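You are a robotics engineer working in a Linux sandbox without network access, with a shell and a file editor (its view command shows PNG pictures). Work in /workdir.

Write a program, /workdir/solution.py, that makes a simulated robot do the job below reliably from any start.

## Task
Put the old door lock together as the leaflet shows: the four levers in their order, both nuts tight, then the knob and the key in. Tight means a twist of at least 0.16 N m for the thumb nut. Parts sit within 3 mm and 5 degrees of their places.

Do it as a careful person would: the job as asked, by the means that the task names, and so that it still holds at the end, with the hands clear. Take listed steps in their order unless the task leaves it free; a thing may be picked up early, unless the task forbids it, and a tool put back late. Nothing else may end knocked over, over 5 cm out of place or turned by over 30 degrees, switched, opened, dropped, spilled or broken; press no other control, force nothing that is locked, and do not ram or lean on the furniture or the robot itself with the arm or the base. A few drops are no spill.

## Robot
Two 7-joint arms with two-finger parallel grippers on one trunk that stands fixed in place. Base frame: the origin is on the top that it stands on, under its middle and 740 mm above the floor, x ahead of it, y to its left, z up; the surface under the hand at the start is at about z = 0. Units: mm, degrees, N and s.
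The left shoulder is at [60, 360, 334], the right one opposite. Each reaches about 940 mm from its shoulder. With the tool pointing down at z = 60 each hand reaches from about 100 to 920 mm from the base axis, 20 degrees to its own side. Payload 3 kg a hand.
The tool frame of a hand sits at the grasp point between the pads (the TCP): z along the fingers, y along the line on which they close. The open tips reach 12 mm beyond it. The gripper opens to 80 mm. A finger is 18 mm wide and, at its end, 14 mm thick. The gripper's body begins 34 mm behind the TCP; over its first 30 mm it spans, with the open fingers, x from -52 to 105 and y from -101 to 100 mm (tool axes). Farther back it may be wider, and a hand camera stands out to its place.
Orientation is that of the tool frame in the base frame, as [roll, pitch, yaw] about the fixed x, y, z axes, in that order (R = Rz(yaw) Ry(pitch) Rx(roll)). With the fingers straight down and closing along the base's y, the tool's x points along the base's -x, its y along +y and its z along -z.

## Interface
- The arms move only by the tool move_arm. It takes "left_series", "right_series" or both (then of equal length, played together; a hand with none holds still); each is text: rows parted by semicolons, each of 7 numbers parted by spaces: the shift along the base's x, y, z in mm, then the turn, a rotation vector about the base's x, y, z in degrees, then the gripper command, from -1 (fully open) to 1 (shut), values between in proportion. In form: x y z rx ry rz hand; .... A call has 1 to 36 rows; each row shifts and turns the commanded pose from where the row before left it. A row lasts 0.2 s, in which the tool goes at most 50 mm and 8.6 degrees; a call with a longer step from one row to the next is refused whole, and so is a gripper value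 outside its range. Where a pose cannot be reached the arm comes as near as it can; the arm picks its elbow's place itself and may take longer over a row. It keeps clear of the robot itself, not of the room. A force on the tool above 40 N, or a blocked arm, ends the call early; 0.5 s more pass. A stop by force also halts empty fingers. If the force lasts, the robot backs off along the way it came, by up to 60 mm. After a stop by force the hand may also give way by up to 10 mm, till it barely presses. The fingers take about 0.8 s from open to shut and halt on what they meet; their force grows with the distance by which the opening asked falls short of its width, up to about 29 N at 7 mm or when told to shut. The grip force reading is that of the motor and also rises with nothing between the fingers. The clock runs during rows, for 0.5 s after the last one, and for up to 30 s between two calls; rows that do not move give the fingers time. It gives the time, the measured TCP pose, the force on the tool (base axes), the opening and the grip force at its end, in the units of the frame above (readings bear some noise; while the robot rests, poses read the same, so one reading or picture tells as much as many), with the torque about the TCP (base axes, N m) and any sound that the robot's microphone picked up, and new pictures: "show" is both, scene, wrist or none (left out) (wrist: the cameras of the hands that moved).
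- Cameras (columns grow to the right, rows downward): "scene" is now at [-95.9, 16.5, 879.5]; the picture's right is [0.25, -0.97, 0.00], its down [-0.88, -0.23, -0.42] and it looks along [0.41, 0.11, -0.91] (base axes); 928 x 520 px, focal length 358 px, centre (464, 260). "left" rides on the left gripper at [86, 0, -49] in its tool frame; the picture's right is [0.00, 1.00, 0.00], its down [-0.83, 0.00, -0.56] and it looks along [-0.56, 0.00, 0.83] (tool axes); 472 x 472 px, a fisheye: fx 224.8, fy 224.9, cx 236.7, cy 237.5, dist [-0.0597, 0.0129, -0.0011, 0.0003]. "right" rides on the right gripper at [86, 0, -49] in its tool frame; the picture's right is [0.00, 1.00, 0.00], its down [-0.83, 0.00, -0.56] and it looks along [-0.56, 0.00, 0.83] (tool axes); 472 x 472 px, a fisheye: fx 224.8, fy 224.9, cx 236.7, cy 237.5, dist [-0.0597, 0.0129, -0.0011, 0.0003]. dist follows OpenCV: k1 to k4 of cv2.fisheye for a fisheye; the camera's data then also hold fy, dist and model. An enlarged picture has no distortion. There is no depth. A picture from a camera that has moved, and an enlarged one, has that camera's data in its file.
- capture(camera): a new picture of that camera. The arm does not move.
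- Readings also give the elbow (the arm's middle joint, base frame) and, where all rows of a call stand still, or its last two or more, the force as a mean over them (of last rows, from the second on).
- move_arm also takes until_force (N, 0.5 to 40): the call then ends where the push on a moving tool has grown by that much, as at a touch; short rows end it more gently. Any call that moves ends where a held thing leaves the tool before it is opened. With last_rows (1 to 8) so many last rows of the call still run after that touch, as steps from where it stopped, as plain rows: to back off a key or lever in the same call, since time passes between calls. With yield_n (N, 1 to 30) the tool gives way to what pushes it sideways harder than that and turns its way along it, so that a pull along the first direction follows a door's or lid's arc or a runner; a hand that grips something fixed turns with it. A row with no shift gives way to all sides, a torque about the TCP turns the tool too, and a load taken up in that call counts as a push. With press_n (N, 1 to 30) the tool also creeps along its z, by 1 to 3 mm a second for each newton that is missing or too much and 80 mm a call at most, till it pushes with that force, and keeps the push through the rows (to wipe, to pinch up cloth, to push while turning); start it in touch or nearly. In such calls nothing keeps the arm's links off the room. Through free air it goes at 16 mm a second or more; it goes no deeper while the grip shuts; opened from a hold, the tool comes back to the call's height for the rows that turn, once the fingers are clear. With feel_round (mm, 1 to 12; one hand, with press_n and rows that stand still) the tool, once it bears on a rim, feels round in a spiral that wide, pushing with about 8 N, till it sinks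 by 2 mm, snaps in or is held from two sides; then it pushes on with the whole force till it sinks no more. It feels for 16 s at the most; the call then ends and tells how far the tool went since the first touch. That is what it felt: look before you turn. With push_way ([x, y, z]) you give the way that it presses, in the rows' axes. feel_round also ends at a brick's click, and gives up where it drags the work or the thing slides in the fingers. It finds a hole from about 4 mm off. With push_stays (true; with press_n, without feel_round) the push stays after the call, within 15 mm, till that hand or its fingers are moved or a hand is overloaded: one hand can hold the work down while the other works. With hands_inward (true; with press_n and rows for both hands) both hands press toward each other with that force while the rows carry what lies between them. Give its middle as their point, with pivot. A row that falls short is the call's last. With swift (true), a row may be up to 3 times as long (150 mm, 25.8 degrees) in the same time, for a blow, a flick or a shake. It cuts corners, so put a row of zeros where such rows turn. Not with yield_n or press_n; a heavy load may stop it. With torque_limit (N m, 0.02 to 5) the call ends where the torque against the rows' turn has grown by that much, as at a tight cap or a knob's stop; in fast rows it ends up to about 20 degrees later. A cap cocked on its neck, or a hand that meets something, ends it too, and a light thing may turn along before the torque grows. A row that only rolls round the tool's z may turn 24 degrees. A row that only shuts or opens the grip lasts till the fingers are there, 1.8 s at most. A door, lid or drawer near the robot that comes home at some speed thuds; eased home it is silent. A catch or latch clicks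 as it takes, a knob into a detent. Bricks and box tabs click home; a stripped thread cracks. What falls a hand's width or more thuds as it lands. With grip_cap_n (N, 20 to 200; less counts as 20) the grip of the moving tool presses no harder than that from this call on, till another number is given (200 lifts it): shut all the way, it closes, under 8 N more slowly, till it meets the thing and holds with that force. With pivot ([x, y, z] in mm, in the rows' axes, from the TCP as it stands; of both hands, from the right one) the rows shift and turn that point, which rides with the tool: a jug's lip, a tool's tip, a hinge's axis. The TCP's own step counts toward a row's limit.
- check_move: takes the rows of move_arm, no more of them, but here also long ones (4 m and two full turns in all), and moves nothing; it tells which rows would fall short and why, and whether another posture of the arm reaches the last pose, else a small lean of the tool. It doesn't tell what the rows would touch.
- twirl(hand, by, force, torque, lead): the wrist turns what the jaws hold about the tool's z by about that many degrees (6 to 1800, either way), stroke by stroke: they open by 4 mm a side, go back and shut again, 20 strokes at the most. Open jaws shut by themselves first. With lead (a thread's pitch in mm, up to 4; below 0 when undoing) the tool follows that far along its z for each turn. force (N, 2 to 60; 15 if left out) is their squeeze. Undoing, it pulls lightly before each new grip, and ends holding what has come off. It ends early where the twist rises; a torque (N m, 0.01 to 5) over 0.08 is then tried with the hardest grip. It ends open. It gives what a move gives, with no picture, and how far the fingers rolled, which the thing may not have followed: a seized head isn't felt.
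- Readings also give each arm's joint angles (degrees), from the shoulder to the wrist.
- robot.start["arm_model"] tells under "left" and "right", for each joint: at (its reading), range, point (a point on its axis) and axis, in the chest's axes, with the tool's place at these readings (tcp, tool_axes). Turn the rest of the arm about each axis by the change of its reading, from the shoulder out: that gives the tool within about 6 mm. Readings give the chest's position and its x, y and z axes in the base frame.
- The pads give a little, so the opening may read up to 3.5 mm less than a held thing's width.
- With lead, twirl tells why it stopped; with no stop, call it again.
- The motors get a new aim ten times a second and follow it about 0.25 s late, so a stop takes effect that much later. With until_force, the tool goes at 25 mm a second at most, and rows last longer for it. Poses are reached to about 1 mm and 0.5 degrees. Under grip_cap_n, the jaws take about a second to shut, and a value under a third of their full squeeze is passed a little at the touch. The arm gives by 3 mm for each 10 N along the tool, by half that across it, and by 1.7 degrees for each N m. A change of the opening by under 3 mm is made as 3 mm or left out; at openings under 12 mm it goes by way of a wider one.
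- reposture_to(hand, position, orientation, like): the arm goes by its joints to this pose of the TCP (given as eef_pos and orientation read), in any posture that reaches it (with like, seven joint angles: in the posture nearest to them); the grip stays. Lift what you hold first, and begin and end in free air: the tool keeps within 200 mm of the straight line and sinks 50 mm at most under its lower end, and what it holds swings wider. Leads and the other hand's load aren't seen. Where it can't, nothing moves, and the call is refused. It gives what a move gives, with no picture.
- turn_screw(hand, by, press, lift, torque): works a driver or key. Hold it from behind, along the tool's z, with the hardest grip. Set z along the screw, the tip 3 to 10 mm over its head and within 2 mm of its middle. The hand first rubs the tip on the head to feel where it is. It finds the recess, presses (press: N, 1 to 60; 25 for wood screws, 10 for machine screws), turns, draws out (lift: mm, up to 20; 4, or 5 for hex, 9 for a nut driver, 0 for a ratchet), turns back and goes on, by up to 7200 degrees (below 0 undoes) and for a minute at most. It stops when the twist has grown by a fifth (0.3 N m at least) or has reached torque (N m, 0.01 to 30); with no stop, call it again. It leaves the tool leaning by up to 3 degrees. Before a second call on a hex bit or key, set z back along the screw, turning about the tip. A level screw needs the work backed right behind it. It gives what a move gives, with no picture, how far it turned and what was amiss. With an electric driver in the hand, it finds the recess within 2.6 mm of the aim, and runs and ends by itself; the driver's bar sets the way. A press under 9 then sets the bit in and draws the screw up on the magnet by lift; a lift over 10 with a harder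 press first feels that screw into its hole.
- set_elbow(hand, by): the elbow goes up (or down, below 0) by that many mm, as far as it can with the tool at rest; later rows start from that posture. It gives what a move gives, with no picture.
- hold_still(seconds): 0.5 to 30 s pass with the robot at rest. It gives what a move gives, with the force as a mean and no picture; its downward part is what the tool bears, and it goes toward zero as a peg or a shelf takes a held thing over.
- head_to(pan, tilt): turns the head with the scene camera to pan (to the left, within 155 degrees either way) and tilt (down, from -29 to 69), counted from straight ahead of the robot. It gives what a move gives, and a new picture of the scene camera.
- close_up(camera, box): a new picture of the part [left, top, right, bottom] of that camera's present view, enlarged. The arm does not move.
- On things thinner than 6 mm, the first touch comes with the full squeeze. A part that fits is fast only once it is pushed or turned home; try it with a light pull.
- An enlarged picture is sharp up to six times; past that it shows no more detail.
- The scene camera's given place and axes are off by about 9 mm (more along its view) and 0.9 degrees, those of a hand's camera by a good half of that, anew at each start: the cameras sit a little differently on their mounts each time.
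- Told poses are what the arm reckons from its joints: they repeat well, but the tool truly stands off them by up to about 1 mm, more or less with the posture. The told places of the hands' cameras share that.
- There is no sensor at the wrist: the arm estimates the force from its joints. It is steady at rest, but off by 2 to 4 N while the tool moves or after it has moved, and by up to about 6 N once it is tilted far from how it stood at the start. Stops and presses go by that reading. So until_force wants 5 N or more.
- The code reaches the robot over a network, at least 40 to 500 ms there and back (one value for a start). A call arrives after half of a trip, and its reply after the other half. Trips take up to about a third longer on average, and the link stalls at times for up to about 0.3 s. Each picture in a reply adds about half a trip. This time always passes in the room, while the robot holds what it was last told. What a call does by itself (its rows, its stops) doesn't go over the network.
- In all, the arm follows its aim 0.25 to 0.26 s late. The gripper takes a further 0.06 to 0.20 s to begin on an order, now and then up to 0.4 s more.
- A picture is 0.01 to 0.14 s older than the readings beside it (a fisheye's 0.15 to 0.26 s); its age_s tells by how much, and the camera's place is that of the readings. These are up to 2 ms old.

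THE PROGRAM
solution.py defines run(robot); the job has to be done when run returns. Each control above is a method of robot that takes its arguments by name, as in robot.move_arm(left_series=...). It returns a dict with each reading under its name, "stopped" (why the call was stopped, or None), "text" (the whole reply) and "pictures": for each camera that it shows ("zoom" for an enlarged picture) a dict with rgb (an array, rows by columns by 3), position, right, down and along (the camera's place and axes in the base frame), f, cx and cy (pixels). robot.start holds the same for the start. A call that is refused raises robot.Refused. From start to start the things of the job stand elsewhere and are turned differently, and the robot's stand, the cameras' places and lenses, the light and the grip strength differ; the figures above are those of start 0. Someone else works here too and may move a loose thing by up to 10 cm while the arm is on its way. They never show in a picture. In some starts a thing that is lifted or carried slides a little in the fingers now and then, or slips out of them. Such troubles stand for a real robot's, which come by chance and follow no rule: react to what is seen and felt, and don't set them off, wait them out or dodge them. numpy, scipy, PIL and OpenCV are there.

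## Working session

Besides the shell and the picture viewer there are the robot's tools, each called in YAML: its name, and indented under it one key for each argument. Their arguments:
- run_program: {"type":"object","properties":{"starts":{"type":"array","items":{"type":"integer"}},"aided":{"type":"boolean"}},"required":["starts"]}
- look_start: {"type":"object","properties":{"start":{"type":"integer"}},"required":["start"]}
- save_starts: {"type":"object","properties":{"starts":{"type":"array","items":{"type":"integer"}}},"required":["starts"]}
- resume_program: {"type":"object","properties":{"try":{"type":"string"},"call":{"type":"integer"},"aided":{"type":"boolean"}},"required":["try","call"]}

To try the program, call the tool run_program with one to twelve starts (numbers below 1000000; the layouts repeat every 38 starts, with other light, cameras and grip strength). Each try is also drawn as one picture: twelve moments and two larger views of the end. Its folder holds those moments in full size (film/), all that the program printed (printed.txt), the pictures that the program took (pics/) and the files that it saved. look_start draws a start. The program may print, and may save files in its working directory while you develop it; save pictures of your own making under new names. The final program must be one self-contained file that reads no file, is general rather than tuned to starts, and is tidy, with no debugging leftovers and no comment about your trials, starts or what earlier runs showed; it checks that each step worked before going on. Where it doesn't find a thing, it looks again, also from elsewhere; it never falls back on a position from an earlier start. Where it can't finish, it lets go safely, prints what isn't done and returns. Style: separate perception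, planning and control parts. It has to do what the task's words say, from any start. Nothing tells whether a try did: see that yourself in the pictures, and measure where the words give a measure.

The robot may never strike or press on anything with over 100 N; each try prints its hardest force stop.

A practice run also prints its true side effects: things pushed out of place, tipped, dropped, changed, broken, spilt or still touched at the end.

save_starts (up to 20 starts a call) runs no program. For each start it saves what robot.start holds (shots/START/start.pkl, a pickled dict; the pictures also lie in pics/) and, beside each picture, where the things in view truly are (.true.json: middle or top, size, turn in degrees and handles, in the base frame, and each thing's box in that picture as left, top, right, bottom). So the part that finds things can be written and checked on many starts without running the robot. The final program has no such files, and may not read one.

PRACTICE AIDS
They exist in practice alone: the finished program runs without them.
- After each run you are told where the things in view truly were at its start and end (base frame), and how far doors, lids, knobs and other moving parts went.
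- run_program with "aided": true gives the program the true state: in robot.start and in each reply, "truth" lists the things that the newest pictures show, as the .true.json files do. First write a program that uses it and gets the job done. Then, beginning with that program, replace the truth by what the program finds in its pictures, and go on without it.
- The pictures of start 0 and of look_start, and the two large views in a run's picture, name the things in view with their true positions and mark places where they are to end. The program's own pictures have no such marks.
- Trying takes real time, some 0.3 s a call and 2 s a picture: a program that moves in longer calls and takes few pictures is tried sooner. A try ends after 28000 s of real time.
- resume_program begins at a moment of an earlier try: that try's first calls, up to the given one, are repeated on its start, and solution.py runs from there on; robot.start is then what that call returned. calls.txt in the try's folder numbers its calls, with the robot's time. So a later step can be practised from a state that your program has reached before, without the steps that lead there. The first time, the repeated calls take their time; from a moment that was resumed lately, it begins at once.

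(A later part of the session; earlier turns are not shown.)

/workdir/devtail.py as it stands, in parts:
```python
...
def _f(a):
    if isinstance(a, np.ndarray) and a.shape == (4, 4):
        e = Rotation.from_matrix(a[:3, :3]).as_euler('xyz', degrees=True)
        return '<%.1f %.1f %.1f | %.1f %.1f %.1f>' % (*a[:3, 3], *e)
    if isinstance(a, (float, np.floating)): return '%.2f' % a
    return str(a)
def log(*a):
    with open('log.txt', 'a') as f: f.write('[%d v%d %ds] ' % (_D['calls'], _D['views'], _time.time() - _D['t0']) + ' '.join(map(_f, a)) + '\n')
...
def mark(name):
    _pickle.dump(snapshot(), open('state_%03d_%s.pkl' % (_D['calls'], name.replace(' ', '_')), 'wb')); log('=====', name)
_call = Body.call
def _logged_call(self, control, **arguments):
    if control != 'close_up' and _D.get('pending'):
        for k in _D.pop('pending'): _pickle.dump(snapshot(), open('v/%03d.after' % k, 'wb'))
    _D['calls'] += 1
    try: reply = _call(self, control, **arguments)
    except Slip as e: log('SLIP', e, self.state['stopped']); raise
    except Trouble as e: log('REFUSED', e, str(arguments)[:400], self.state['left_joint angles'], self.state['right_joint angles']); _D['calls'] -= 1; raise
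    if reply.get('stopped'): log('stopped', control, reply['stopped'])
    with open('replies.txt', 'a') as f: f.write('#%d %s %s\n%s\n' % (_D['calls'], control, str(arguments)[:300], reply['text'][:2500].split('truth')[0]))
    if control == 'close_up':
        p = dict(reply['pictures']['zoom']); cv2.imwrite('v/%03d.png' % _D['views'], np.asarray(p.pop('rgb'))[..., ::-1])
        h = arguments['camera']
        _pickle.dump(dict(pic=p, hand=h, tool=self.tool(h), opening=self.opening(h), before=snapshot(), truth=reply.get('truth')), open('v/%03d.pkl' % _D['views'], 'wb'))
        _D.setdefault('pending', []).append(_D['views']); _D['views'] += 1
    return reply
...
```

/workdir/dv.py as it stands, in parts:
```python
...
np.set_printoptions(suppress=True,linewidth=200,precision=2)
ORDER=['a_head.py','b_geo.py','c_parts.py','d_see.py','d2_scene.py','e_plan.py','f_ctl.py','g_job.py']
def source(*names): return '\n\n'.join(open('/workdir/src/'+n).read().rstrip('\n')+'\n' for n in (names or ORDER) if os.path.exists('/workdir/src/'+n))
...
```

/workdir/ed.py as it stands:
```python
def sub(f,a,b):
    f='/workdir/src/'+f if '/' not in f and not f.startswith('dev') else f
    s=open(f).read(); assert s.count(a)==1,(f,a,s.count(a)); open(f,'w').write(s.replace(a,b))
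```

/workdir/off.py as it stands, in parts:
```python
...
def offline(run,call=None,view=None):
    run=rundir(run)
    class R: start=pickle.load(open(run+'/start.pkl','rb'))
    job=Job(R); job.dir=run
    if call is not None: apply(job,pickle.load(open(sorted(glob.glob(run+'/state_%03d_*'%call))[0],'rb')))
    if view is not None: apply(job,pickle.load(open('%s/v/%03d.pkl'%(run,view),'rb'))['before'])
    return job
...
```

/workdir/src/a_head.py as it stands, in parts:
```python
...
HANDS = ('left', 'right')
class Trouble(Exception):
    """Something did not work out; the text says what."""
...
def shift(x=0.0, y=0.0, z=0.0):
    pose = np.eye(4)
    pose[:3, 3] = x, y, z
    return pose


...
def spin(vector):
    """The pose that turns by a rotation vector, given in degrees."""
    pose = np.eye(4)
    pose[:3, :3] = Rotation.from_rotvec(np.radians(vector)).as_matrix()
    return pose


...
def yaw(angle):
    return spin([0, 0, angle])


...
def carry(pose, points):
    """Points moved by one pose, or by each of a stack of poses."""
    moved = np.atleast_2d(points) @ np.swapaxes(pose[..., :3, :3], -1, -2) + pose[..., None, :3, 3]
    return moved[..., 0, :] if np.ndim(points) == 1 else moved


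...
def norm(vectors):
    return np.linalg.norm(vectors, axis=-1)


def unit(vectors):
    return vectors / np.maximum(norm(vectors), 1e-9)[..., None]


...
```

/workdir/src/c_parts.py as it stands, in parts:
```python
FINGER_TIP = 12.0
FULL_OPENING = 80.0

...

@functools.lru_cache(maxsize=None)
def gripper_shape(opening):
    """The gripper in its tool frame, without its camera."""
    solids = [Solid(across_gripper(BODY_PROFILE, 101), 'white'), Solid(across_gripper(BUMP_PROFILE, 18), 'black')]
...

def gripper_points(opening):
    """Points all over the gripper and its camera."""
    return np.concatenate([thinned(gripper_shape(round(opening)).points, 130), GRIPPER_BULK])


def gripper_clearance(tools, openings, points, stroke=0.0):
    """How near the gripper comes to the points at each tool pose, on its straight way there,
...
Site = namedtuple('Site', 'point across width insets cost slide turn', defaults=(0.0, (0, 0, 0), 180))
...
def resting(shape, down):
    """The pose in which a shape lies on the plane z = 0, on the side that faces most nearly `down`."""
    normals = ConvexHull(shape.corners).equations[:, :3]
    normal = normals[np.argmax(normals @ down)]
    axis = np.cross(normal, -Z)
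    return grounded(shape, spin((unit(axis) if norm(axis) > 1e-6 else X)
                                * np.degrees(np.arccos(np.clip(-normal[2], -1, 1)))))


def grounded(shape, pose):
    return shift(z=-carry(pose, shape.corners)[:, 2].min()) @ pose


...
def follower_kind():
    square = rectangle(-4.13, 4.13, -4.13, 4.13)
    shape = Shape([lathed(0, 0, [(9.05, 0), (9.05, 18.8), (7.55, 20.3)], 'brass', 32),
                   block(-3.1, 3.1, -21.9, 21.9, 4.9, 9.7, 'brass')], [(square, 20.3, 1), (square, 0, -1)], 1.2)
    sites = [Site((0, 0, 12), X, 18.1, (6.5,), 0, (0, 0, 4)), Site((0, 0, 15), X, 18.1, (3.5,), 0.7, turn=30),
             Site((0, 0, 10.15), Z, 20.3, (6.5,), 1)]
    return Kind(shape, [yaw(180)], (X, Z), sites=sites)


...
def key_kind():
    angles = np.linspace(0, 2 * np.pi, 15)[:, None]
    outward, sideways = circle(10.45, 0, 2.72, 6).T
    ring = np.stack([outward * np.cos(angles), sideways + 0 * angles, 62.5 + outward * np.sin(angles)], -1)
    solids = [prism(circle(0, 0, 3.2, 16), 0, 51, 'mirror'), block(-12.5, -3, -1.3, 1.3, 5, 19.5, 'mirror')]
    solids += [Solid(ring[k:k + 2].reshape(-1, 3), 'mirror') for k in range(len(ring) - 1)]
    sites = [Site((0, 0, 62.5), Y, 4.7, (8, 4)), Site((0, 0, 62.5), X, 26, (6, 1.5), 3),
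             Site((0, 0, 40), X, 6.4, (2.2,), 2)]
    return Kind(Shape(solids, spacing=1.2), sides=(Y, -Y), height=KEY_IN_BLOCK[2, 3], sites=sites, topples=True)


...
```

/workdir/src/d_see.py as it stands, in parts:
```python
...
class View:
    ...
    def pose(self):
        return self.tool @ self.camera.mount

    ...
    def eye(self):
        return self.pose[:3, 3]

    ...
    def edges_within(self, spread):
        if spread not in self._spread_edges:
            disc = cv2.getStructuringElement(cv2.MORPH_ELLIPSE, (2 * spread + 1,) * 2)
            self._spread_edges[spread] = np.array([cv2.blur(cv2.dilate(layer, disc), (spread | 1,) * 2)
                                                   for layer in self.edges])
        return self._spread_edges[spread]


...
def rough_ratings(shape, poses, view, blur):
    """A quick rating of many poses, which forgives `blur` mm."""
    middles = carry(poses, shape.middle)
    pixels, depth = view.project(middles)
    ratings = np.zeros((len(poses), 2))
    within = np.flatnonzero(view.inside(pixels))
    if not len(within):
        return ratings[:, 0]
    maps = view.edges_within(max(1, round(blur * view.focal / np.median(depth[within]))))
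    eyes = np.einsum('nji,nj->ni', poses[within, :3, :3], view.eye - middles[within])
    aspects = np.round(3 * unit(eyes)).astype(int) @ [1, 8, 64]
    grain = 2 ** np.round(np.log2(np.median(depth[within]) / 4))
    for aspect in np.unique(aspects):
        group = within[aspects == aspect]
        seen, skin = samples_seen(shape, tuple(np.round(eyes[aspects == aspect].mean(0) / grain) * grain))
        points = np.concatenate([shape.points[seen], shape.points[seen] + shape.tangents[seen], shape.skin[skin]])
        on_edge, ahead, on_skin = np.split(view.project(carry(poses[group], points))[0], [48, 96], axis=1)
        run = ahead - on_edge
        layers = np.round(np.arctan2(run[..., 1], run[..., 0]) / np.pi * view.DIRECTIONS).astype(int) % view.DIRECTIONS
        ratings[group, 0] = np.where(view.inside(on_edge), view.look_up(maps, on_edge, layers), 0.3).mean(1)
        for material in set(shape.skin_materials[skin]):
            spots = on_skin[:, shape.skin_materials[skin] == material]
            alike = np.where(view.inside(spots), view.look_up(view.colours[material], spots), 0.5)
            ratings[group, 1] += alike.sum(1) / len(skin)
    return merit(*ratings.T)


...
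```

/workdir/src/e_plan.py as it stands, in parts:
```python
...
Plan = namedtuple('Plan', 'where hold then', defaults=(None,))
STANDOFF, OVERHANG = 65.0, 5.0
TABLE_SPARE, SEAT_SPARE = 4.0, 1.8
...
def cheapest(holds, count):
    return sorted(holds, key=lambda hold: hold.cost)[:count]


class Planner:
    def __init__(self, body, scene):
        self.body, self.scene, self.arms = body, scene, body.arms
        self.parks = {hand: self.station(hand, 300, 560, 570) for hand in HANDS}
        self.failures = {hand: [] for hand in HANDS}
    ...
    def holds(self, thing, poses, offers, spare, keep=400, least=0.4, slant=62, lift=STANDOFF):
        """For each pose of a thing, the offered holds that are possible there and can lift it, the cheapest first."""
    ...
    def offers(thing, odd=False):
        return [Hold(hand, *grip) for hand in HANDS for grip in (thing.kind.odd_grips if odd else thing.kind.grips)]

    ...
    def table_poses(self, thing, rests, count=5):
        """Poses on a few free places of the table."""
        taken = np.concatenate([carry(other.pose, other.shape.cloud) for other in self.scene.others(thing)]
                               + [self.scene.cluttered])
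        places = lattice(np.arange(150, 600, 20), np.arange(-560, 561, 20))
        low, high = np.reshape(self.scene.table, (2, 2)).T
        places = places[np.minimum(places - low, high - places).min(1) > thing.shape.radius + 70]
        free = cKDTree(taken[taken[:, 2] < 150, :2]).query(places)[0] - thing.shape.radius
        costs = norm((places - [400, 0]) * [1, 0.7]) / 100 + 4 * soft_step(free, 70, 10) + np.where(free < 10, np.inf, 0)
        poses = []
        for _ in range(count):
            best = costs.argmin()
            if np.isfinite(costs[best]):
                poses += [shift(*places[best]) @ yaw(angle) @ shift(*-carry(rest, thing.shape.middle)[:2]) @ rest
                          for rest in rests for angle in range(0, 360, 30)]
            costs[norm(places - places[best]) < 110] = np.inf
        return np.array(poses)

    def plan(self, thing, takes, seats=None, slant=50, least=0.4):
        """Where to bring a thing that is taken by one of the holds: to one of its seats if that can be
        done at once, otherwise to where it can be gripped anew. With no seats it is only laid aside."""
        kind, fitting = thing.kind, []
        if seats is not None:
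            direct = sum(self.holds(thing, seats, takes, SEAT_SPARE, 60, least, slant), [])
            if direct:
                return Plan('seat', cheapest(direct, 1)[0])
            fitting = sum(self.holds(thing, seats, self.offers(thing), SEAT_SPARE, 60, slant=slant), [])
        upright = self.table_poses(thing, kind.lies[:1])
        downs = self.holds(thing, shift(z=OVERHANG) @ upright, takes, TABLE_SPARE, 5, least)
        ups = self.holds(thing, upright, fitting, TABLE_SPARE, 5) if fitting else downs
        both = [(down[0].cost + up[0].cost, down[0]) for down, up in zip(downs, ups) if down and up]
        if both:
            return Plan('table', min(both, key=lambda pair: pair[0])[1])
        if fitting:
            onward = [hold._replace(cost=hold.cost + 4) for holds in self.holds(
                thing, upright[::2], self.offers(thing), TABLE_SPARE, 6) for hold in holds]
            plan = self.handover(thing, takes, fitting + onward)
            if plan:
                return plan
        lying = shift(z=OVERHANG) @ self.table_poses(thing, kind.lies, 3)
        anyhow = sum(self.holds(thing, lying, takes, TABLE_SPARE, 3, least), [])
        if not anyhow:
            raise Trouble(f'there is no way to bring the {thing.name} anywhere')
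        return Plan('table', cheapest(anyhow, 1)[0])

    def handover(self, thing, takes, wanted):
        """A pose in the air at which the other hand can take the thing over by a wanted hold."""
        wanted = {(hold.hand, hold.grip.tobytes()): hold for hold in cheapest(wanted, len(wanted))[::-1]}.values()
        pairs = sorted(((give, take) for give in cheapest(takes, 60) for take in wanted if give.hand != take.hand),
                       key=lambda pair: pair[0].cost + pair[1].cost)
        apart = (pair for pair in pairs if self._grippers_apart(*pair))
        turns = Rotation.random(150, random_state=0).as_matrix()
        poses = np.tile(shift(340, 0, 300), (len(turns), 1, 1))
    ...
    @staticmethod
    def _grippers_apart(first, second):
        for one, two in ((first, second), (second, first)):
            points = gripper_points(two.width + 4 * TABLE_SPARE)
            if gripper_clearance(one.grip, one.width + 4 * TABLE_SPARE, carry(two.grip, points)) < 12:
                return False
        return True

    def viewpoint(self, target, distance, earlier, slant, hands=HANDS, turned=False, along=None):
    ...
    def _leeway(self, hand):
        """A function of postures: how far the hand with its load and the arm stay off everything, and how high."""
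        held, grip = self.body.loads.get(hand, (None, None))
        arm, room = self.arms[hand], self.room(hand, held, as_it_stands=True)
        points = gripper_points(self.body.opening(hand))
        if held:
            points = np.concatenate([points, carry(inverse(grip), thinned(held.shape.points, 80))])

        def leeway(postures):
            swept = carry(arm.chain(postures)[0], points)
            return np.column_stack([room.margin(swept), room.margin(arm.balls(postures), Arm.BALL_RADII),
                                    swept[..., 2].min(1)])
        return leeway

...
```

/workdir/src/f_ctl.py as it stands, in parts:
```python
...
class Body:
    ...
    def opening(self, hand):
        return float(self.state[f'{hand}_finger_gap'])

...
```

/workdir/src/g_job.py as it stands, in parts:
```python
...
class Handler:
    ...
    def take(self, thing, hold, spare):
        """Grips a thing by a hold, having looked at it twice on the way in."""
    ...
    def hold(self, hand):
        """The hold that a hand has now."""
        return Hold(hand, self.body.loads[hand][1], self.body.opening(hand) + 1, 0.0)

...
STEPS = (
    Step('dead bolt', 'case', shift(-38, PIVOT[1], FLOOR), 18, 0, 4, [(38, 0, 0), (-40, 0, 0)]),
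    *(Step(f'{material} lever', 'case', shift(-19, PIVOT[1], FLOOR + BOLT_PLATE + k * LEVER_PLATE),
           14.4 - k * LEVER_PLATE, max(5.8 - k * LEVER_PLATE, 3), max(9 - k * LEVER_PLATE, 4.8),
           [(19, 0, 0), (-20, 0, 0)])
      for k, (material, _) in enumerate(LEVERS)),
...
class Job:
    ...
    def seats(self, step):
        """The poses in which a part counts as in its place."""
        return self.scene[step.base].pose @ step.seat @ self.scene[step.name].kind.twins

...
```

```bash
cd /workdir && cp -r src /tmp/src_038 && cat > /tmp/e1.py <<'EOF'
from ed import sub
# memory
sub('d_see.py','''        if spread not in self._spread_edges:
            disc = cv2.getStructuringElement(cv2.MORPH_ELLIPSE, (2 * spread + 1,) * 2)
            self._spread_edges[spread] = np.array([cv2.blur(cv2.dilate(layer, disc), (spread | 1,) * 2)
                                                   for layer in self.edges])
        return self._spread_edges[spread]
''','''        """The same for edges that run within some pixels of each pixel. The last two answers are kept."""
        if spread not in self._spread_edges:
            disc = cv2.getStructuringElement(cv2.MORPH_ELLIPSE, (2 * spread + 1,) * 2)
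            maps = np.array([cv2.blur(cv2.dilate(layer, disc), (spread | 1,) * 2) for layer in self.edges])
            self._spread_edges = dict([*self._spread_edges.items(), (spread, maps)][-2:])
        return self._spread_edges[spread]
''')
sub('d_see.py','''    """A quick rating of many poses, which forgives `blur` mm."""
''','''    """A quick rating of many poses, which forgives `blur` mm."""
    if len(poses) > 6000:
        return np.concatenate([rough_ratings(shape, half, view, blur) for half in np.array_split(poses, 2)])
''')
sub('../devtail.py',"log('=====', name)","import resource; log('=====', name, '(%d MB)' % (resource.getrusage(0).ru_maxrss / 1000))")
# follower
sub('c_parts.py','''             Site((0, 0, 10.15), Z, 20.3, (6.5,), 1)]
''','''             Site((0, 0, 10.15), Z, 20.3, (6.5,), 1)]
    sites += [Site((0, 0, 7.3), yaw(angle)[:3, 1], 44, (2.9, 1.2), 2 + abs(angle) / 10) for angle in (-11, 0, 11)]
''')
# planner
sub('e_plan.py','''        upright = self.table_poses(thing, kind.lies[:1])
        downs = self.holds(thing, shift(z=OVERHANG) @ upright, takes, TABLE_SPARE, 5, least)
        ups = self.holds(thing, upright, fitting, TABLE_SPARE, 5) if fitting else downs
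        both = [(down[0].cost + up[0].cost, down[0]) for down, up in zip(downs, ups) if down and up]
        if both:
            return Plan('table', min(both, key=lambda pair: pair[0])[1])
        if fitting:
            onward = [hold._replace(cost=hold.cost + 4) for holds in self.holds(
                thing, upright[::2], self.offers(thing), TABLE_SPARE, 6) for hold in holds]
            plan = self.handover(thing, takes, fitting + onward)
            if plan:
                return plan
        lying = shift(z=OVERHANG) @ self.table_poses(thing, kind.lies, 3)
        anyhow = sum(self.holds(thing, lying, takes, TABLE_SPARE, 3, least), [])
        if not anyhow:
            raise Trouble(f'there is no way to bring the {thing.name} anywhere')
        return Plan('table', cheapest(anyhow, 1)[0])

    def handover(self, thing, takes, wanted):
        """A pose in the air at which the other hand can take the thing over by a wanted hold."""
        wanted = {(hold.hand, hold.grip.tobytes()): hold for hold in cheapest(wanted, len(wanted))[::-1]}.values()
        pairs = sorted(((give, take) for give in cheapest(takes, 60) for take in wanted if give.hand != take.hand),
                       key=lambda pair: pair[0].cost + pair[1].cost)
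        apart = (pair for pair in pairs if self._grippers_apart(*pair))
''','''        usual = self.table_poses(thing, kind.lies[:1])
        plan = self.stopover(thing, usual, takes, fitting, least)
        if fitting and not plan:
            onward = self.holds(thing, shift(z=OVERHANG) @ usual[::5], self.offers(thing), TABLE_SPARE, 60)
            wanted = unlike(fitting + [hold._replace(cost=hold.cost + 4) for hold in sum(onward, [])])
            plan = (self.handover(thing, takes, wanted, least)
                    or self.stopover(thing, self.table_poses(thing, kind.lies[1:], 2), takes, wanted, least))
        plan = plan or self.stopover(thing, self.table_poses(thing, kind.lies, 3), takes, [], least)
        if not plan:
            raise Trouble(f'there is no way to bring the {thing.name} anywhere')
        return plan

    def stopover(self, thing, poses, takes, wanted, least):
        """The best of some poses on the table to lay a thing in, and to take it up by a wanted hold, if any."""
        downs = self.holds(thing, shift(z=OVERHANG) @ poses, takes, TABLE_SPARE, 5, least)
        poses, downs = poses[[bool(down) for down in downs]], [down for down in downs if down]
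        ups = self.holds(thing, poses, wanted, TABLE_SPARE, 5) if wanted else downs
        both = [(down[0].cost + up[0].cost, down[0]) for down, up in zip(downs, ups) if up]
        return Plan('table', min(both, key=lambda pair: pair[0])[1]) if both else None

    def handover(self, thing, takes, wanted, least):
        """A pose in the air at which the other hand can take the thing over by a wanted hold."""
        pairs = sorted(((give, take) for give in cheapest(takes, 60) for take in wanted if give.hand != take.hand),
                       key=lambda pair: pair[0].cost + pair[1].cost)
        apart = (pair for pair in pairs if self._gap_between(*pair) > 9 + 3 * least)
''')
sub('e_plan.py','''    def _grippers_apart(first, second):
        for one, two in ((first, second), (second, first)):
            points = gripper_points(two.width + 4 * TABLE_SPARE)
            if gripper_clearance(one.grip, one.width + 4 * TABLE_SPARE, carry(two.grip, points)) < 12:
                return False
        return True
''','''    def _gap_between(first, second):
        """How far the grippers of two holds on one thing stay apart."""
        return min(gripper_clearance(one.grip, one.width + 3 * TABLE_SPARE,
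                                     carry(two.grip, gripper_points(round(two.width + 3 * TABLE_SPARE))))
                   for one, two in ((first, second), (second, first)))
''')
sub('c_parts.py','''def gripper_points(opening):
''','''@functools.lru_cache(maxsize=None)
def gripper_points(opening):
''')
sub('c_parts.py','gripper_shape(round(opening)).points, 130)','gripper_shape(opening).points, 130)')
sub('e_plan.py','points = gripper_points(self.body.opening(hand))','points = gripper_points(round(self.body.opening(hand)))')
sub('c_parts.py','FULL_OPENING = 80.0','FULL_OPENING = 80')
sub('e_plan.py','''    return sorted(holds, key=lambda hold: hold.cost)[:count]
''','''    return sorted(holds, key=lambda hold: hold.cost)[:count]


def unlike(holds):
    """Of holds with the same hand and grip, the cheapest."""
    return list({(hold.hand, hold.grip.tobytes()): hold for hold in cheapest(holds, len(holds))[::-1]}.values())
''')
sub('e_plan.py','''        return np.array(poses)

    def plan''','''        return np.reshape(poses, (-1, 4, 4))

    def plan''')
EOF
PYTHONPATH=. python3 /tmp/e1.py; cat ed.py | head -12
cat > t5.py <<'EOF'
# planner: chains of regrips from every way of lying, in the scene of a run
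from off import *
from off import _f
import off
job=offline(sys.argv[1],int(sys.argv[2])); P=job.planner; S=job.scene; B=job.body
for h in HANDS: B.state[h+'_joint angles']=list(P.parks[h][1])
rng=np.random.default_rng(1)
for name in sys.argv[3:]:
    th=S[name]; step=[s for s in STEPS if s.name==name][0]
    lock=[S['case'],S['jig']]
    for s in STEPS:
        if s is step: break
        S[s.name].pose=job.seats(s)[0]
    for r,rest in enumerate(th.kind.rests[1:]):
        for trial in range(2):
            th.pose=None; ps=P.table_poses(th,[rest],6); th.pose=ps[rng.integers(len(ps))]@np.eye(4); out=[]; t0=time.time()
            takes,_=P.takes(th)
            for k in range(6):
                if not takes: out.append('NOGRIP'); break
                try: plan=P.plan(th,takes,shift(z=step.drop)@job.seats(step),step.slant if hasattr(step,'slant') else 4 if 'nut' in name else 50)
                except Trouble: out.append('NOPLAN'); break
                out.append('%s %s %s up%s'%(plan.where,plan.hold.hand[0],_f(plan.hold.grip).replace('.0',''),plan.hold.pose[2,:3].round().astype(int)))
                if plan.where=='seat': break
                if plan.where=='hand': th.pose=plan.then.pose; takes=[plan.then._replace(cost=0)]
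                else: th.pose=shift(z=-OVERHANG)@plan.hold.pose; takes,_=P.takes(th)
            print(name,'up',rest[2,:3].round().astype(int),'%.0fs'%(time.time()-t0),' > '.join(out))
EOF
ls runs/038_start22/state*; OPENBLAS_NUM_THREADS=1 python3 t5.py 038_start22 267 follower latch 'first nut' knob key
```

```text
def sub(f,a,b):
    f='/workdir/src/'+f if '/' not in f and not f.startswith('dev') else f
    s=open(f).read(); assert s.count(a)==1,(f,a,s.count(a)); open(f,'w').write(s.replace(a,b))
runs/038_start22/state_066_calibrated.pkl
runs/038_start22/state_120_dead_bolt.pkl
runs/038_start22/state_120_explored.pkl
runs/038_start22/state_145_hover_dead_bolt.pkl
runs/038_start22/state_150_brass_lever.pkl
runs/038_start22/state_171_hover_brass_lever.pkl
runs/038_start22/state_177_steel_lever.pkl
runs/038_start22/state_201_hover_steel_lever.pkl
runs/038_start22/state_206_copper_lever.pkl
runs/038_start22/state_234_hover_copper_lever.pkl
runs/038_start22/state_239_black_lever.pkl
runs/038_start22/state_262_hover_black_lever.pkl
runs/038_start22/state_267_follower.pkl
runs/038_start22/state_515_end.pkl
follower up [-1  0  0] 18s table r <-5.5 -0 10.2 | -90 0 -90> up[-1  0  0] > table r <-5.5 0 10.2 | 90 0 90> up[-1  0  0] > table r <-5.5 0 10.2 | 90 0 90> up[-1  0  0] > table r <-5.5 0 10.2 | 90 0 90> up[-1  0  0] > table r <-5.5 0 10.2 | 90 0 90> up[-1  0  0] > table r <-5.5 0 10.2 | 90 0 90> up[-1  0  0]
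follower up [-1  0  0] 19s table r <-5.5 -0 10.2 | -90 0 -90> up[-1  0  0] > table r <-5.5 0 10.2 | 90 0 90> up[-1  0  0] > table r <-5.5 0 10.2 | 90 0 90> up[-1  0  0] > table r <-5.5 0 10.2 | 90 0 90> up[-1  0  0] > table r <-5.5 0 10.2 | 90 0 90> up[-1  0  0] > table r <-5.5 0 10.2 | 90 0 90> up[-1  0  0]
follower up [ 0  0 -1] 19s table l <-0 0 6.5 | 0 0 90> up[ 0  0 -1] > table r <0 -0 6.5 | 0 0 -90> up[ 0  0 -1] > table r <0 -0 6.5 | 0 0 -90> up[ 0  0 -1] > table r <0 -0 6.5 | 0 0 -90> up[ 0  0 -1] > table r <0 -0 6.5 | 0 0 -90> up[ 0  0 -1] > table r <0 -0 6.5 | 0 0 -90> up[ 0  0 -1]
follower up [ 0  0 -1] 20s table l <-0 0 6.5 | 0 0 90> up[ 0  0 -1] > table r <0 -0 6.5 | 0 0 -90> up[ 0  0 -1] > table r <0 -0 6.5 | 0 0 -90> up[ 0  0 -1] > table r <0 -0 6.5 | 0 0 -90> up[ 0  0 -1] > table r <0 -0 6.5 | 0 0 -90> up[ 0  0 -1] > table r <0 -0 6.5 | 0 0 -90> up[ 0  0 -1]
latch up [ 0 -1  0] 6s hand l <50 -9.5 3.8 | 90 0 180> up[ 0 -1  1] > table r <-26 0 13.3 | 180 0 0> up[0 0 1] > seat r <6 0 13.3 | 180 0 0> up[0 0 1]
latch up [ 0 -1  0] 5s hand l <50 -9.5 3.8 | 90 0 180> up[ 0 -1  1] > table r <-26 0 13.3 | 180 0 0> up[0 0 1] > seat r <6 0 13.3 | 180 0 0> up[0 0 1]
latch up [0 1 0] 3s hand r <46 3.5 3.8 | -90 0 135> up[1 0 0] > seat l <6 0 13.3 | 180 0 180> up[0 0 1]
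latch up [0 1 0] 3s hand r <-51.8 6.8 5.8 | 90 0 15> up[0 0 1] > seat l <18 0 13.3 | 180 0 0> up[0 0 1]
latch up [ 0  0 -1] 3s hand l <-26 0 -5.7 | 0 0 0> up[ 0 -1  1] > seat r <6 0 13.3 | 180 0 0> up[0 0 1]
latch up [ 0  0 -1] 3s hand l <-26 -0 -5.7 | 0 0 -180> up[ 0 -1  1] > seat r <6 0 13.3 | 180 0 0> up[0 0 1]
first nut up [-1  0  0] 20s table l <-7.7 -0 9.5 | -180 -90 0> up[-1  0  0] > table l <-7.7 -0 9.5 | -180 -90 0> up[-1  0  0] > table l <-7.7 -0 9.5 | -180 -90 0> up[-1  0  0] > table l <-7.7 -0 9.5 | -180 -90 0> up[-1  0  0] > table l <-7.7 -0 9.5 | -180 -90 0> up[-1  0  0] > table l <-7.7 -0 9.5 | -180 -90 0> up[-1  0  0]
first nut up [-1  0  0] 19s table l <-7.4 -0 11.5 | -180 75 -180> up[-1  0  0] > table r <-7.7 -0 9.5 | -180 -90 0> up[-1  0  0] > table r <-7.7 -0 9.5 | -0 90 0> up[-1  0  0] > table r <-7.7 -0 9.5 | -0 90 0> up[-1  0  0] > table r <-7.7 -0 9.5 | -0 90 0> up[-1  0  0] > table r <-7.7 -0 9.5 | -0 90 0> up[-1  0  0]
first nut up [ 0  0 -1] 18s table l <-0 0 1.8 | 0 0 120> up[ 0  0 -1] > table r <0 0 1.8 | 0 0 0> up[ 0  0 -1] > table r <0 0 1.8 | 0 0 0> up[ 0  0 -1] > table r <0 0 1.8 | 0 0 0> up[ 0  0 -1] > table r <0 0 1.8 | 0 0 0> up[ 0  0 -1] > table r <0 0 1.8 | 0 0 0> up[ 0  0 -1]
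first nut up [ 0  0 -1] 17s table r <0 0 1.8 | 0 0 60> up[ 0  0 -1] > table r <0 0 1.8 | 0 0 60> up[ 0  0 -1] > table r <0 0 1.8 | 0 0 60> up[ 0  0 -1] > table r <0 0 1.8 | 0 0 60> up[ 0  0 -1] > table r <0 0 1.8 | 0 0 60> up[ 0  0 -1] > table r <0 0 1.8 | 0 0 60> up[ 0  0 -1]
knob up [-1  0  0] 5s table r <-3.3 -0.9 54 | 180 -60 15> up[0 0 1] > seat l <0 0 56 | -180 0 -165> up[0 0 1]
knob up [-1  0  0] 1s seat r <-2.7 -0.7 54.8 | -180 45 -165> up[0 0 1]
knob up [ 0  0 -1] 24s table r <0 -2.8 49.2 | 0 45 90> up[ 0  0 -1] > table r <-0.7 -2.7 49.2 | 0 45 75> up[ 0  0 -1] > table r <-0.7 -2.7 49.2 | 0 45 75> up[ 0  0 -1] > table r <-0.7 -2.7 49.2 | 0 45 75> up[ 0  0 -1] > table r <-0.7 -2.7 49.2 | 0 45 75> up[ 0  0 -1] > table r <-0.7 -2.7 49.2 | 0 45 75> up[ 0  0 -1]
knob up [ 0  0 -1] 24s table r <1.4 2.4 49.2 | 0 45 -120> up[ 0  0 -1] > table r <2 2 49.2 | 0 45 -135> up[ 0  0 -1] > table r <2 2 49.2 | 0 45 -135> up[ 0  0 -1] > table r <2 2 49.2 | 0 45 -135> up[ 0  0 -1] > table r <2 2 49.2 | 0 45 -135> up[ 0  0 -1] > table r <2 2 49.2 | 0 45 -135> up[ 0  0 -1]
key up [ 0 -1  0] 19s table l <0 -9.8 40 | -90 90 0> up[ 0 -1  0] > table l <0 -9.8 40 | -90 -90 0> up[ 0 -1  0] > table l <0 -9.8 40 | -90 -90 0> up[ 0 -1  0] > table l <0 -9.8 40 | -90 -90 0> up[ 0 -1  0] > table l <0 -9.8 40 | -90 -90 0> up[ 0 -1  0] > table l <0 -9.8 40 | -90 -90 0> up[ 0 -1  0]
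key up [ 0 -1  0] 20s table l <0 -9.8 40 | -90 -90 0> up[ 0 -1  0] > table l <0 -9.8 40 | -90 -90 0> up[ 0 -1  0] > table l <0 -9.8 40 | -90 -90 0> up[ 0 -1  0] > table l <0 -9.8 40 | -90 -90 0> up[ 0 -1  0] > table l <0 -9.8 40 | -90 -90 0> up[ 0 -1  0] > table l <0 -9.8 40 | -90 -90 0> up[ 0 -1  0]
key up [0 1 0] 13s table l <0 9.8 40 | 90 90 0> up[0 1 0] > table l <-0 9.8 40 | 90 -90 0> up[0 1 0] > table l <-0 9.8 40 | 90 -90 0> up[0 1 0] > table l <-0 9.8 40 | 90 -90 0> up[0 1 0] > table l <-0 9.8 40 | 90 -90 0> up[0 1 0] > table l <-0 9.8 40 | 90 -90 0> up[0 1 0]
key up [0 1 0] 13s table r <0 9.8 40 | 90 90 0> up[0 1 0] > table l <-0 9.8 40 | 90 -90 0> up[0 1 0] > table l <-0 9.8 40 | 90 -90 0> up[0 1 0] > table l <-0 9.8 40 | 90 -90 0> up[0 1 0] > table l <-0 9.8 40 | 90 -90 0> up[0 1 0] > table l <-0 9.8 40 | 90 -90 0> up[0 1 0]Traceback (most recent call last):
  File "/tmp/e1.py", line 20, in <module>
    sub('../devtail.py',"log('=====', name)","import resource; log('=====', name, '(%d MB)' % (resource.getrusage(0).ru_maxrss / 1000))")
    ~~~^^^^^^^^^^^^^^^^^^^^^^^^^^^^^^^^^^^^^^^^^^^^^^^^^^^^^^^^^^^^^^^^^^^^^^^^^^^^^^^^^^^^^^^^^^^^^^^^^^^^^^^^^^^^^^^^^^^^^^^^^^^^^^^^^^
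  File "/workdir/ed.py", line 3, in sub
    s=open(f).read(); assert s.count(a)==1,(f,a,s.count(a)); open(f,'w').write(s.replace(a,b))
      ~~~~^^^
FileNotFoundError: [Errno 2] No such file or directory: '../devtail.py'
<sys>:0: UserWarning: Gimbal lock detected. Setting third angle to zero since it is not possible to uniquely determine all angles.
```

```bash
cd /workdir && python3 - <<'EOF'
s=open('/tmp/e1.py').read()
i=s.index("sub('../devtail.py'")
open('/tmp/e1b.py','w').write('from ed import sub\n'+s[i:].replace('../devtail.py','devtail.py'))
t=open('t5.py').read()
t=t.replace("for k in range(6):","for k in range(4):").replace("import off\n","import off,warnings; warnings.simplefilter('ignore')\n").replace("range(2):","range(int(os.environ.get('N',1))):")
open('t5.py','w').write(t)
EOF
PYTHONPATH=. python3 /tmp/e1b.py;  OPENBLAS_NUM_THREADS=1 python3 t5.py 038_start22 267 follower latch 'first nut' knob key | cut -c1-250
```

```text
follower up [-1  0  0] 4s hand r <-10.7 -2.1 7.9 | 0 60 11> up[-1  0  0] > seat l <0 0 17.5 | 180 0 90> up[0 0 1]
follower up [ 0  0 -1] 4s hand r <-0 0 6.5 | 0 0 90> up[ 0  1 -1] > seat l <0 0 16.4 | 180 0 180> up[0 0 1]
latch up [ 0 -1  0] 4s hand r <-25.6 -11.2 3.8 | 90 0 150> up[0 0 1] > table l <34 0 13.3 | 180 0 0> up[0 0 1] > seat l <6 0 13.3 | 180 0 180> up[0 0 1]
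latch up [0 1 0] 3s hand r <-51.8 6.8 5.8 | 90 0 15> up[0 0 1] > seat l <18 0 13.3 | 180 0 0> up[0 0 1]
latch up [ 0  0 -1] 3s hand l <-12 0 -5.7 | 0 0 0> up[ 0  1 -1] > seat r <18 0 13.3 | 180 0 0> up[0 0 1]
first nut up [-1  0  0] 18s table r <-7.7 -0 9.5 | -180 -90 0> up[-1  0  0] > table r <-7.7 -0 9.5 | -0 90 0> up[-1  0  0] > table r <-7.7 -0 9.5 | -0 90 0> up[-1  0  0] > table r <-7.7 -0 9.5 | -0 90 0> up[-1  0  0]
first nut up [ 0  0 -1] 15s table r <0 0 1.8 | 0 0 60> up[ 0  0 -1] > table r <0 0 1.8 | 0 0 60> up[ 0  0 -1] > table r <0 0 1.8 | 0 0 60> up[ 0  0 -1] > table r <0 0 1.8 | 0 0 60> up[ 0  0 -1]
knob up [-1  0  0] 1s seat l <-1 0.3 55.9 | 180 15 165> up[0 0 1]
knob up [ 0  0 -1] 20s table r <0.7 2.7 49.2 | 0 45 -105> up[ 0  0 -1] > table r <0.7 2.7 49.2 | 0 45 -105> up[ 0  0 -1] > table r <0.7 2.7 49.2 | 0 45 -105> up[ 0  0 -1] > table r <0.7 2.7 49.2 | 0 45 -105> up[ 0  0 -1]
key up [ 0 -1  0] 4s hand l <0 -9.8 40 | -90 90 0> up[0 0 1] > seat r <0 0 73 | 180 0 90> up[0 0 1]
key up [0 1 0] 3s hand l <0 9.8 40 | 90 90 0> up[0 0 1] > seat r <0 0 73 | 180 0 90> up[0 0 1]
```

```bash
cd /workdir && cat > /tmp/e2.py <<'EOF'
from ed import sub
sub('c_parts.py','''    """The pose in which a shape lies on the plane z = 0, on the side that faces most nearly `down`."""
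    normals = ConvexHull(shape.corners).equations[:, :3]
    normal = normals[np.argmax(normals @ down)]
    axis = np.cross(normal, -Z)
    return grounded(shape, spin((unit(axis) if norm(axis) > 1e-6 else X)
                                * np.degrees(np.arccos(np.clip(-normal[2], -1, 1)))))
''','''    """The pose in which a shape lies on the plane z = 0, with one of its directions pointing down."""
    axis = np.cross(down, -Z)
    return grounded(shape, spin((unit(axis) if norm(axis) > 1e-6 else X) * np.degrees(np.arccos(-down[2]))))
''')
sub('c_parts.py','''2 + abs(angle) / 10) for angle in (-11, 0, 11)]''','''2 + abs(angle) / 10) for angle in range(-16, 17, 4)]''')
sub('c_parts.py','''             Site((0, 0, 40), X, 6.4, (2.2,), 2)]''','''             Site((0, 0, 30.5), X, 6.4, (2.2,), 2), Site((0, 0, 40), X, 6.4, (2.2,), 2.5)]''')
sub('e_plan.py','''        usual = self.table_poses(thing, kind.lies[:1])
        plan = self.stopover(thing, usual, takes, fitting, least)
        if fitting and not plan:
            onward = self.holds(thing, shift(z=OVERHANG) @ usual[::5], self.offers(thing), TABLE_SPARE, 60)
            wanted = unlike(fitting + [hold._replace(cost=hold.cost + 4) for hold in sum(onward, [])])
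            plan = (self.handover(thing, takes, wanted, least)
                    or self.stopover(thing, self.table_poses(thing, kind.lies[1:], 2), takes, wanted, least))
''','''        usual = self.table_poses(thing, kind.lies[:1])
        plan = self.stopover(thing, usual, takes, fitting, least)
        if fitting and not plan:
            useful = usual[::5][[bool(ups) for ups in self.holds(thing, usual[::5], fitting, TABLE_SPARE, 5)]]
            onward = self.holds(thing, shift(z=OVERHANG) @ useful, self.offers(thing), TABLE_SPARE, 80)
            wanted = unlike(fitting + [hold._replace(cost=hold.cost + 4) for hold in sum(onward, [])])
            plan = (self.stopover(thing, self.table_poses(thing, kind.lies[1:], 2), takes, wanted, least)
                    or self.handover(thing, takes, wanted, least))
''')
EOF
PYTHONPATH=. python3 /tmp/e2.py;  N=2 OPENBLAS_NUM_THREADS=1 python3 t5.py 038_start22 267 'dead bolt' follower latch 'first nut' knob key | cut -c1-220; python3 - <<'EOF'
import numpy as np
a=np.radians(np.arange(-75,76,15)); r=24.5*np.cos(a)**.78; z=52.05+12.7*np.sign(a)*np.abs(np.sin(a))**.78
for t in (0.37,0.40,0.42,0.44):
    d=np.array([1,-t])/np.hypot(1,t); print(t,(np.c_[r,z]@d).max().round(2),(np.array([3.7,0])@d).round(2))
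EOF
```

```text
dead bolt up [ 0 -1  0] 8s table l <-26 -3 5.7 | 90 0 180> up[ 0 -1  0] > hand r <-24.5 -2.6 5.7 | -90 0 30> up[ 0 -1  1] > table l <-58.7 -0 11.3 | 180 -45 0> up[0 0 1] > seat l <-47.5 0 18.4 | 180 0 180> up[0 0 1]
dead bolt up [ 0 -1  0] 5s hand r <-24.5 -2.6 5.7 | -90 0 30> up[ 0 -1  1] > table l <-58.7 -0 11.3 | 180 -45 0> up[0 0 1] > seat l <-47.5 0 18.4 | 180 0 180> up[0 0 1]
dead bolt up [0 1 0] 12s table l <-26.8 2.9 5.7 | -90 0 -165> up[0 1 0] > table l <-26 3 5.7 | 90 0 0> up[0 1 0] > hand r <-24.5 2.6 5.7 | 90 0 -30> up[1 1 0] > table l <-58.7 -0 11.3 | 180 -45 0> up[0 0 1]
dead bolt up [0 1 0] 5s hand r <-24.5 2.6 5.7 | 90 0 -30> up[1 1 0] > table l <-58.7 -0 11.3 | 180 -45 0> up[0 0 1] > seat l <-47.5 0 18.4 | 180 0 180> up[0 0 1]
dead bolt up [ 0  0 -1] 6s hand l <-40 0 -2.3 | 0 0 0> up[ 0 -1  1] > table r <2 0 16.5 | 180 0 180> up[0 0 1] > seat r <-47.5 0 18.4 | 180 0 0> up[0 0 1]
dead bolt up [ 0  0 -1] 6s hand l <-40 -0 -2.3 | 0 0 -180> up[ 0  1 -1] > table r <2 0 16.5 | 180 0 180> up[0 0 1] > seat r <-47.5 0 18.4 | 180 0 0> up[0 0 1]
follower up [-1  0  0] 10s table l <-5.5 0 10.2 | 90 0 90> up[-1  0  0] > hand r <-10.9 0.8 7.9 | 0 60 -4> up[-1  0  1] > seat l <0 0 17.5 | 180 0 90> up[0 0 1]
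follower up [-1  0  0] 4s hand l <-10.9 0 7.9 | 0 60 0> up[0 1 1] > seat r <0 0 17.5 | 180 0 -90> up[0 0 1]
follower up [ 0  0 -1] 4s hand r <0 0 -1.8 | 0 0 0> up[ 1 -1 -1] > seat l <0 0 17.5 | 180 0 90> up[0 0 1]
follower up [ 0  0 -1] 4s hand r <-0 0 6.5 | 0 0 90> up[ 0  1 -1] > seat l <0 0 16.4 | 180 0 180> up[0 0 1]
latch up [ 0 -1  0] 4s hand r <33 -10.1 3.8 | 90 0 -165> up[ 0 -1  1] > table l <-26 0 13.3 | 180 0 0> up[0 0 1] > seat l <6 0 13.3 | 180 0 180> up[0 0 1]
latch up [ 0 -1  0] 4s hand r <-26 -9.5 3.8 | -90 0 0> up[ 0 -1  1] > table l <50 0 13.3 | 180 0 180> up[0 0 1] > seat l <6 0 13.3 | 180 0 180> up[0 0 1]
latch up [0 1 0] 3s hand l <-51.8 6.8 5.8 | 90 0 15> up[0 0 1] > seat r <18 0 13.3 | 180 0 0> up[0 0 1]
latch up [0 1 0] 3s hand r <45 2.5 3.8 | -90 0 135> up[1 0 0] > seat l <6 0 13.3 | 180 0 180> up[0 0 1]
latch up [ 0  0 -1] 3s hand l <-26 0 -5.7 | 0 0 0> up[ 0 -1  1] > seat r <6 0 13.3 | 180 0 0> up[0 0 1]
latch up [ 0  0 -1] 3s hand r <-12 0 -5.7 | 0 0 0> up[ 0  1 -1] > seat l <18 0 13.3 | 180 0 180> up[0 0 1]
first nut up [-1  0  0] 20s table l <-7.7 -0 9.5 | -0 90 0> up[-1  0  0] > table r <-7.7 -0 9.5 | -0 90 0> up[-1  0  0] > table r <-7.7 -0 9.5 | -0 90 0> up[-1  0  0] > table r <-7.7 -0 9.5 | -0 90 0> up[-1  0  0]
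first nut up [-1  0  0] 20s table l <-7.7 -0 9.5 | -180 -90 0> up[-1  0  0] > table r <-7.7 -0 9.5 | -0 90 0> up[-1  0  0] > table r <-7.7 -0 9.5 | -0 90 0> up[-1  0  0] > table r <-7.7 -0 9.5 | -0 90 0> up[-1  0  0]
first nut up [ 0  0 -1] 17s table r <0 0 1.8 | -0 0 30> up[ 0  0 -1] > table r <0 0 1.8 | -0 0 30> up[ 0  0 -1] > table r <0 0 1.8 | -0 0 30> up[ 0  0 -1] > table r <0 0 1.8 | -0 0 30> up[ 0  0 -1]
first nut up [ 0  0 -1] 17s table r <-0 -0 1.8 | 0 0 -120> up[ 0  0 -1] > table r <-0 -0 1.8 | 0 0 -120> up[ 0  0 -1] > table r <-0 -0 1.8 | 0 0 -120> up[ 0  0 -1] > table r <-0 -0 1.8 | 0 0 -120> up[ 0  0 -1]
knob up [-1  0  0] 1s seat l <-1.9 -0.5 55.5 | -180 30 -165> up[0 0 1]
knob up [-1  0  0] 6s table r <-3.5 -0 54 | -180 60 -180> up[-1  0  0] > seat r <-2 -0 55.5 | -180 30 -180> up[0 0 1]
knob up [ 0  0 -1] 22s table l <2 -2 49.2 | 0 45 135> up[ 0  0 -1] > table r <-2.7 0.7 49.2 | 0 45 -15> up[ 0  0 -1] > table r <-2.7 0.7 49.2 | 0 45 -15> up[ 0  0 -1] > table r <-2.7 0.7 49.2 | 0 45 -15> up[ 0  0 -1]
knob up [ 0  0 -1] 22s table r <2.4 1.4 49.2 | 0 45 -150> up[ 0  0 -1] > table r <2.7 0.7 49.2 | 0 45 -165> up[ 0  0 -1] > table r <2.7 0.7 49.2 | 0 45 -165> up[ 0  0 -1] > table r <2.7 0.7 49.2 | 0 45 -165> up[ 0  0 -1]
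key up [ 0 -1  0] 2s hand r <0 -9.8 30.5 | -90 90 0> up[ 0 -1  1] > seat l <0 0 66.5 | 180 0 180> up[0 0 1]
key up [ 0 -1  0] 3s hand r <0 -9.8 30.5 | -90 90 0> up[ 0 -1  1] > seat l <0 0 66.5 | 180 0 180> up[0 0 1]
key up [0 1 0] 2s hand l <0 9.8 30.5 | 90 90 0> up[0 0 1] > seat r <0 0 70.5 | 180 0 0> up[0 0 1]
key up [0 1 0] 2s hand r <0 9.8 30.5 | 90 90 0> up[0 0 1] > seat l <0 0 66.5 | 180 0 180> up[0 0 1]
0.37 5.84 3.47
0.4 4.45 3.44
0.42 3.54 3.41
0.44 2.65 3.39
```

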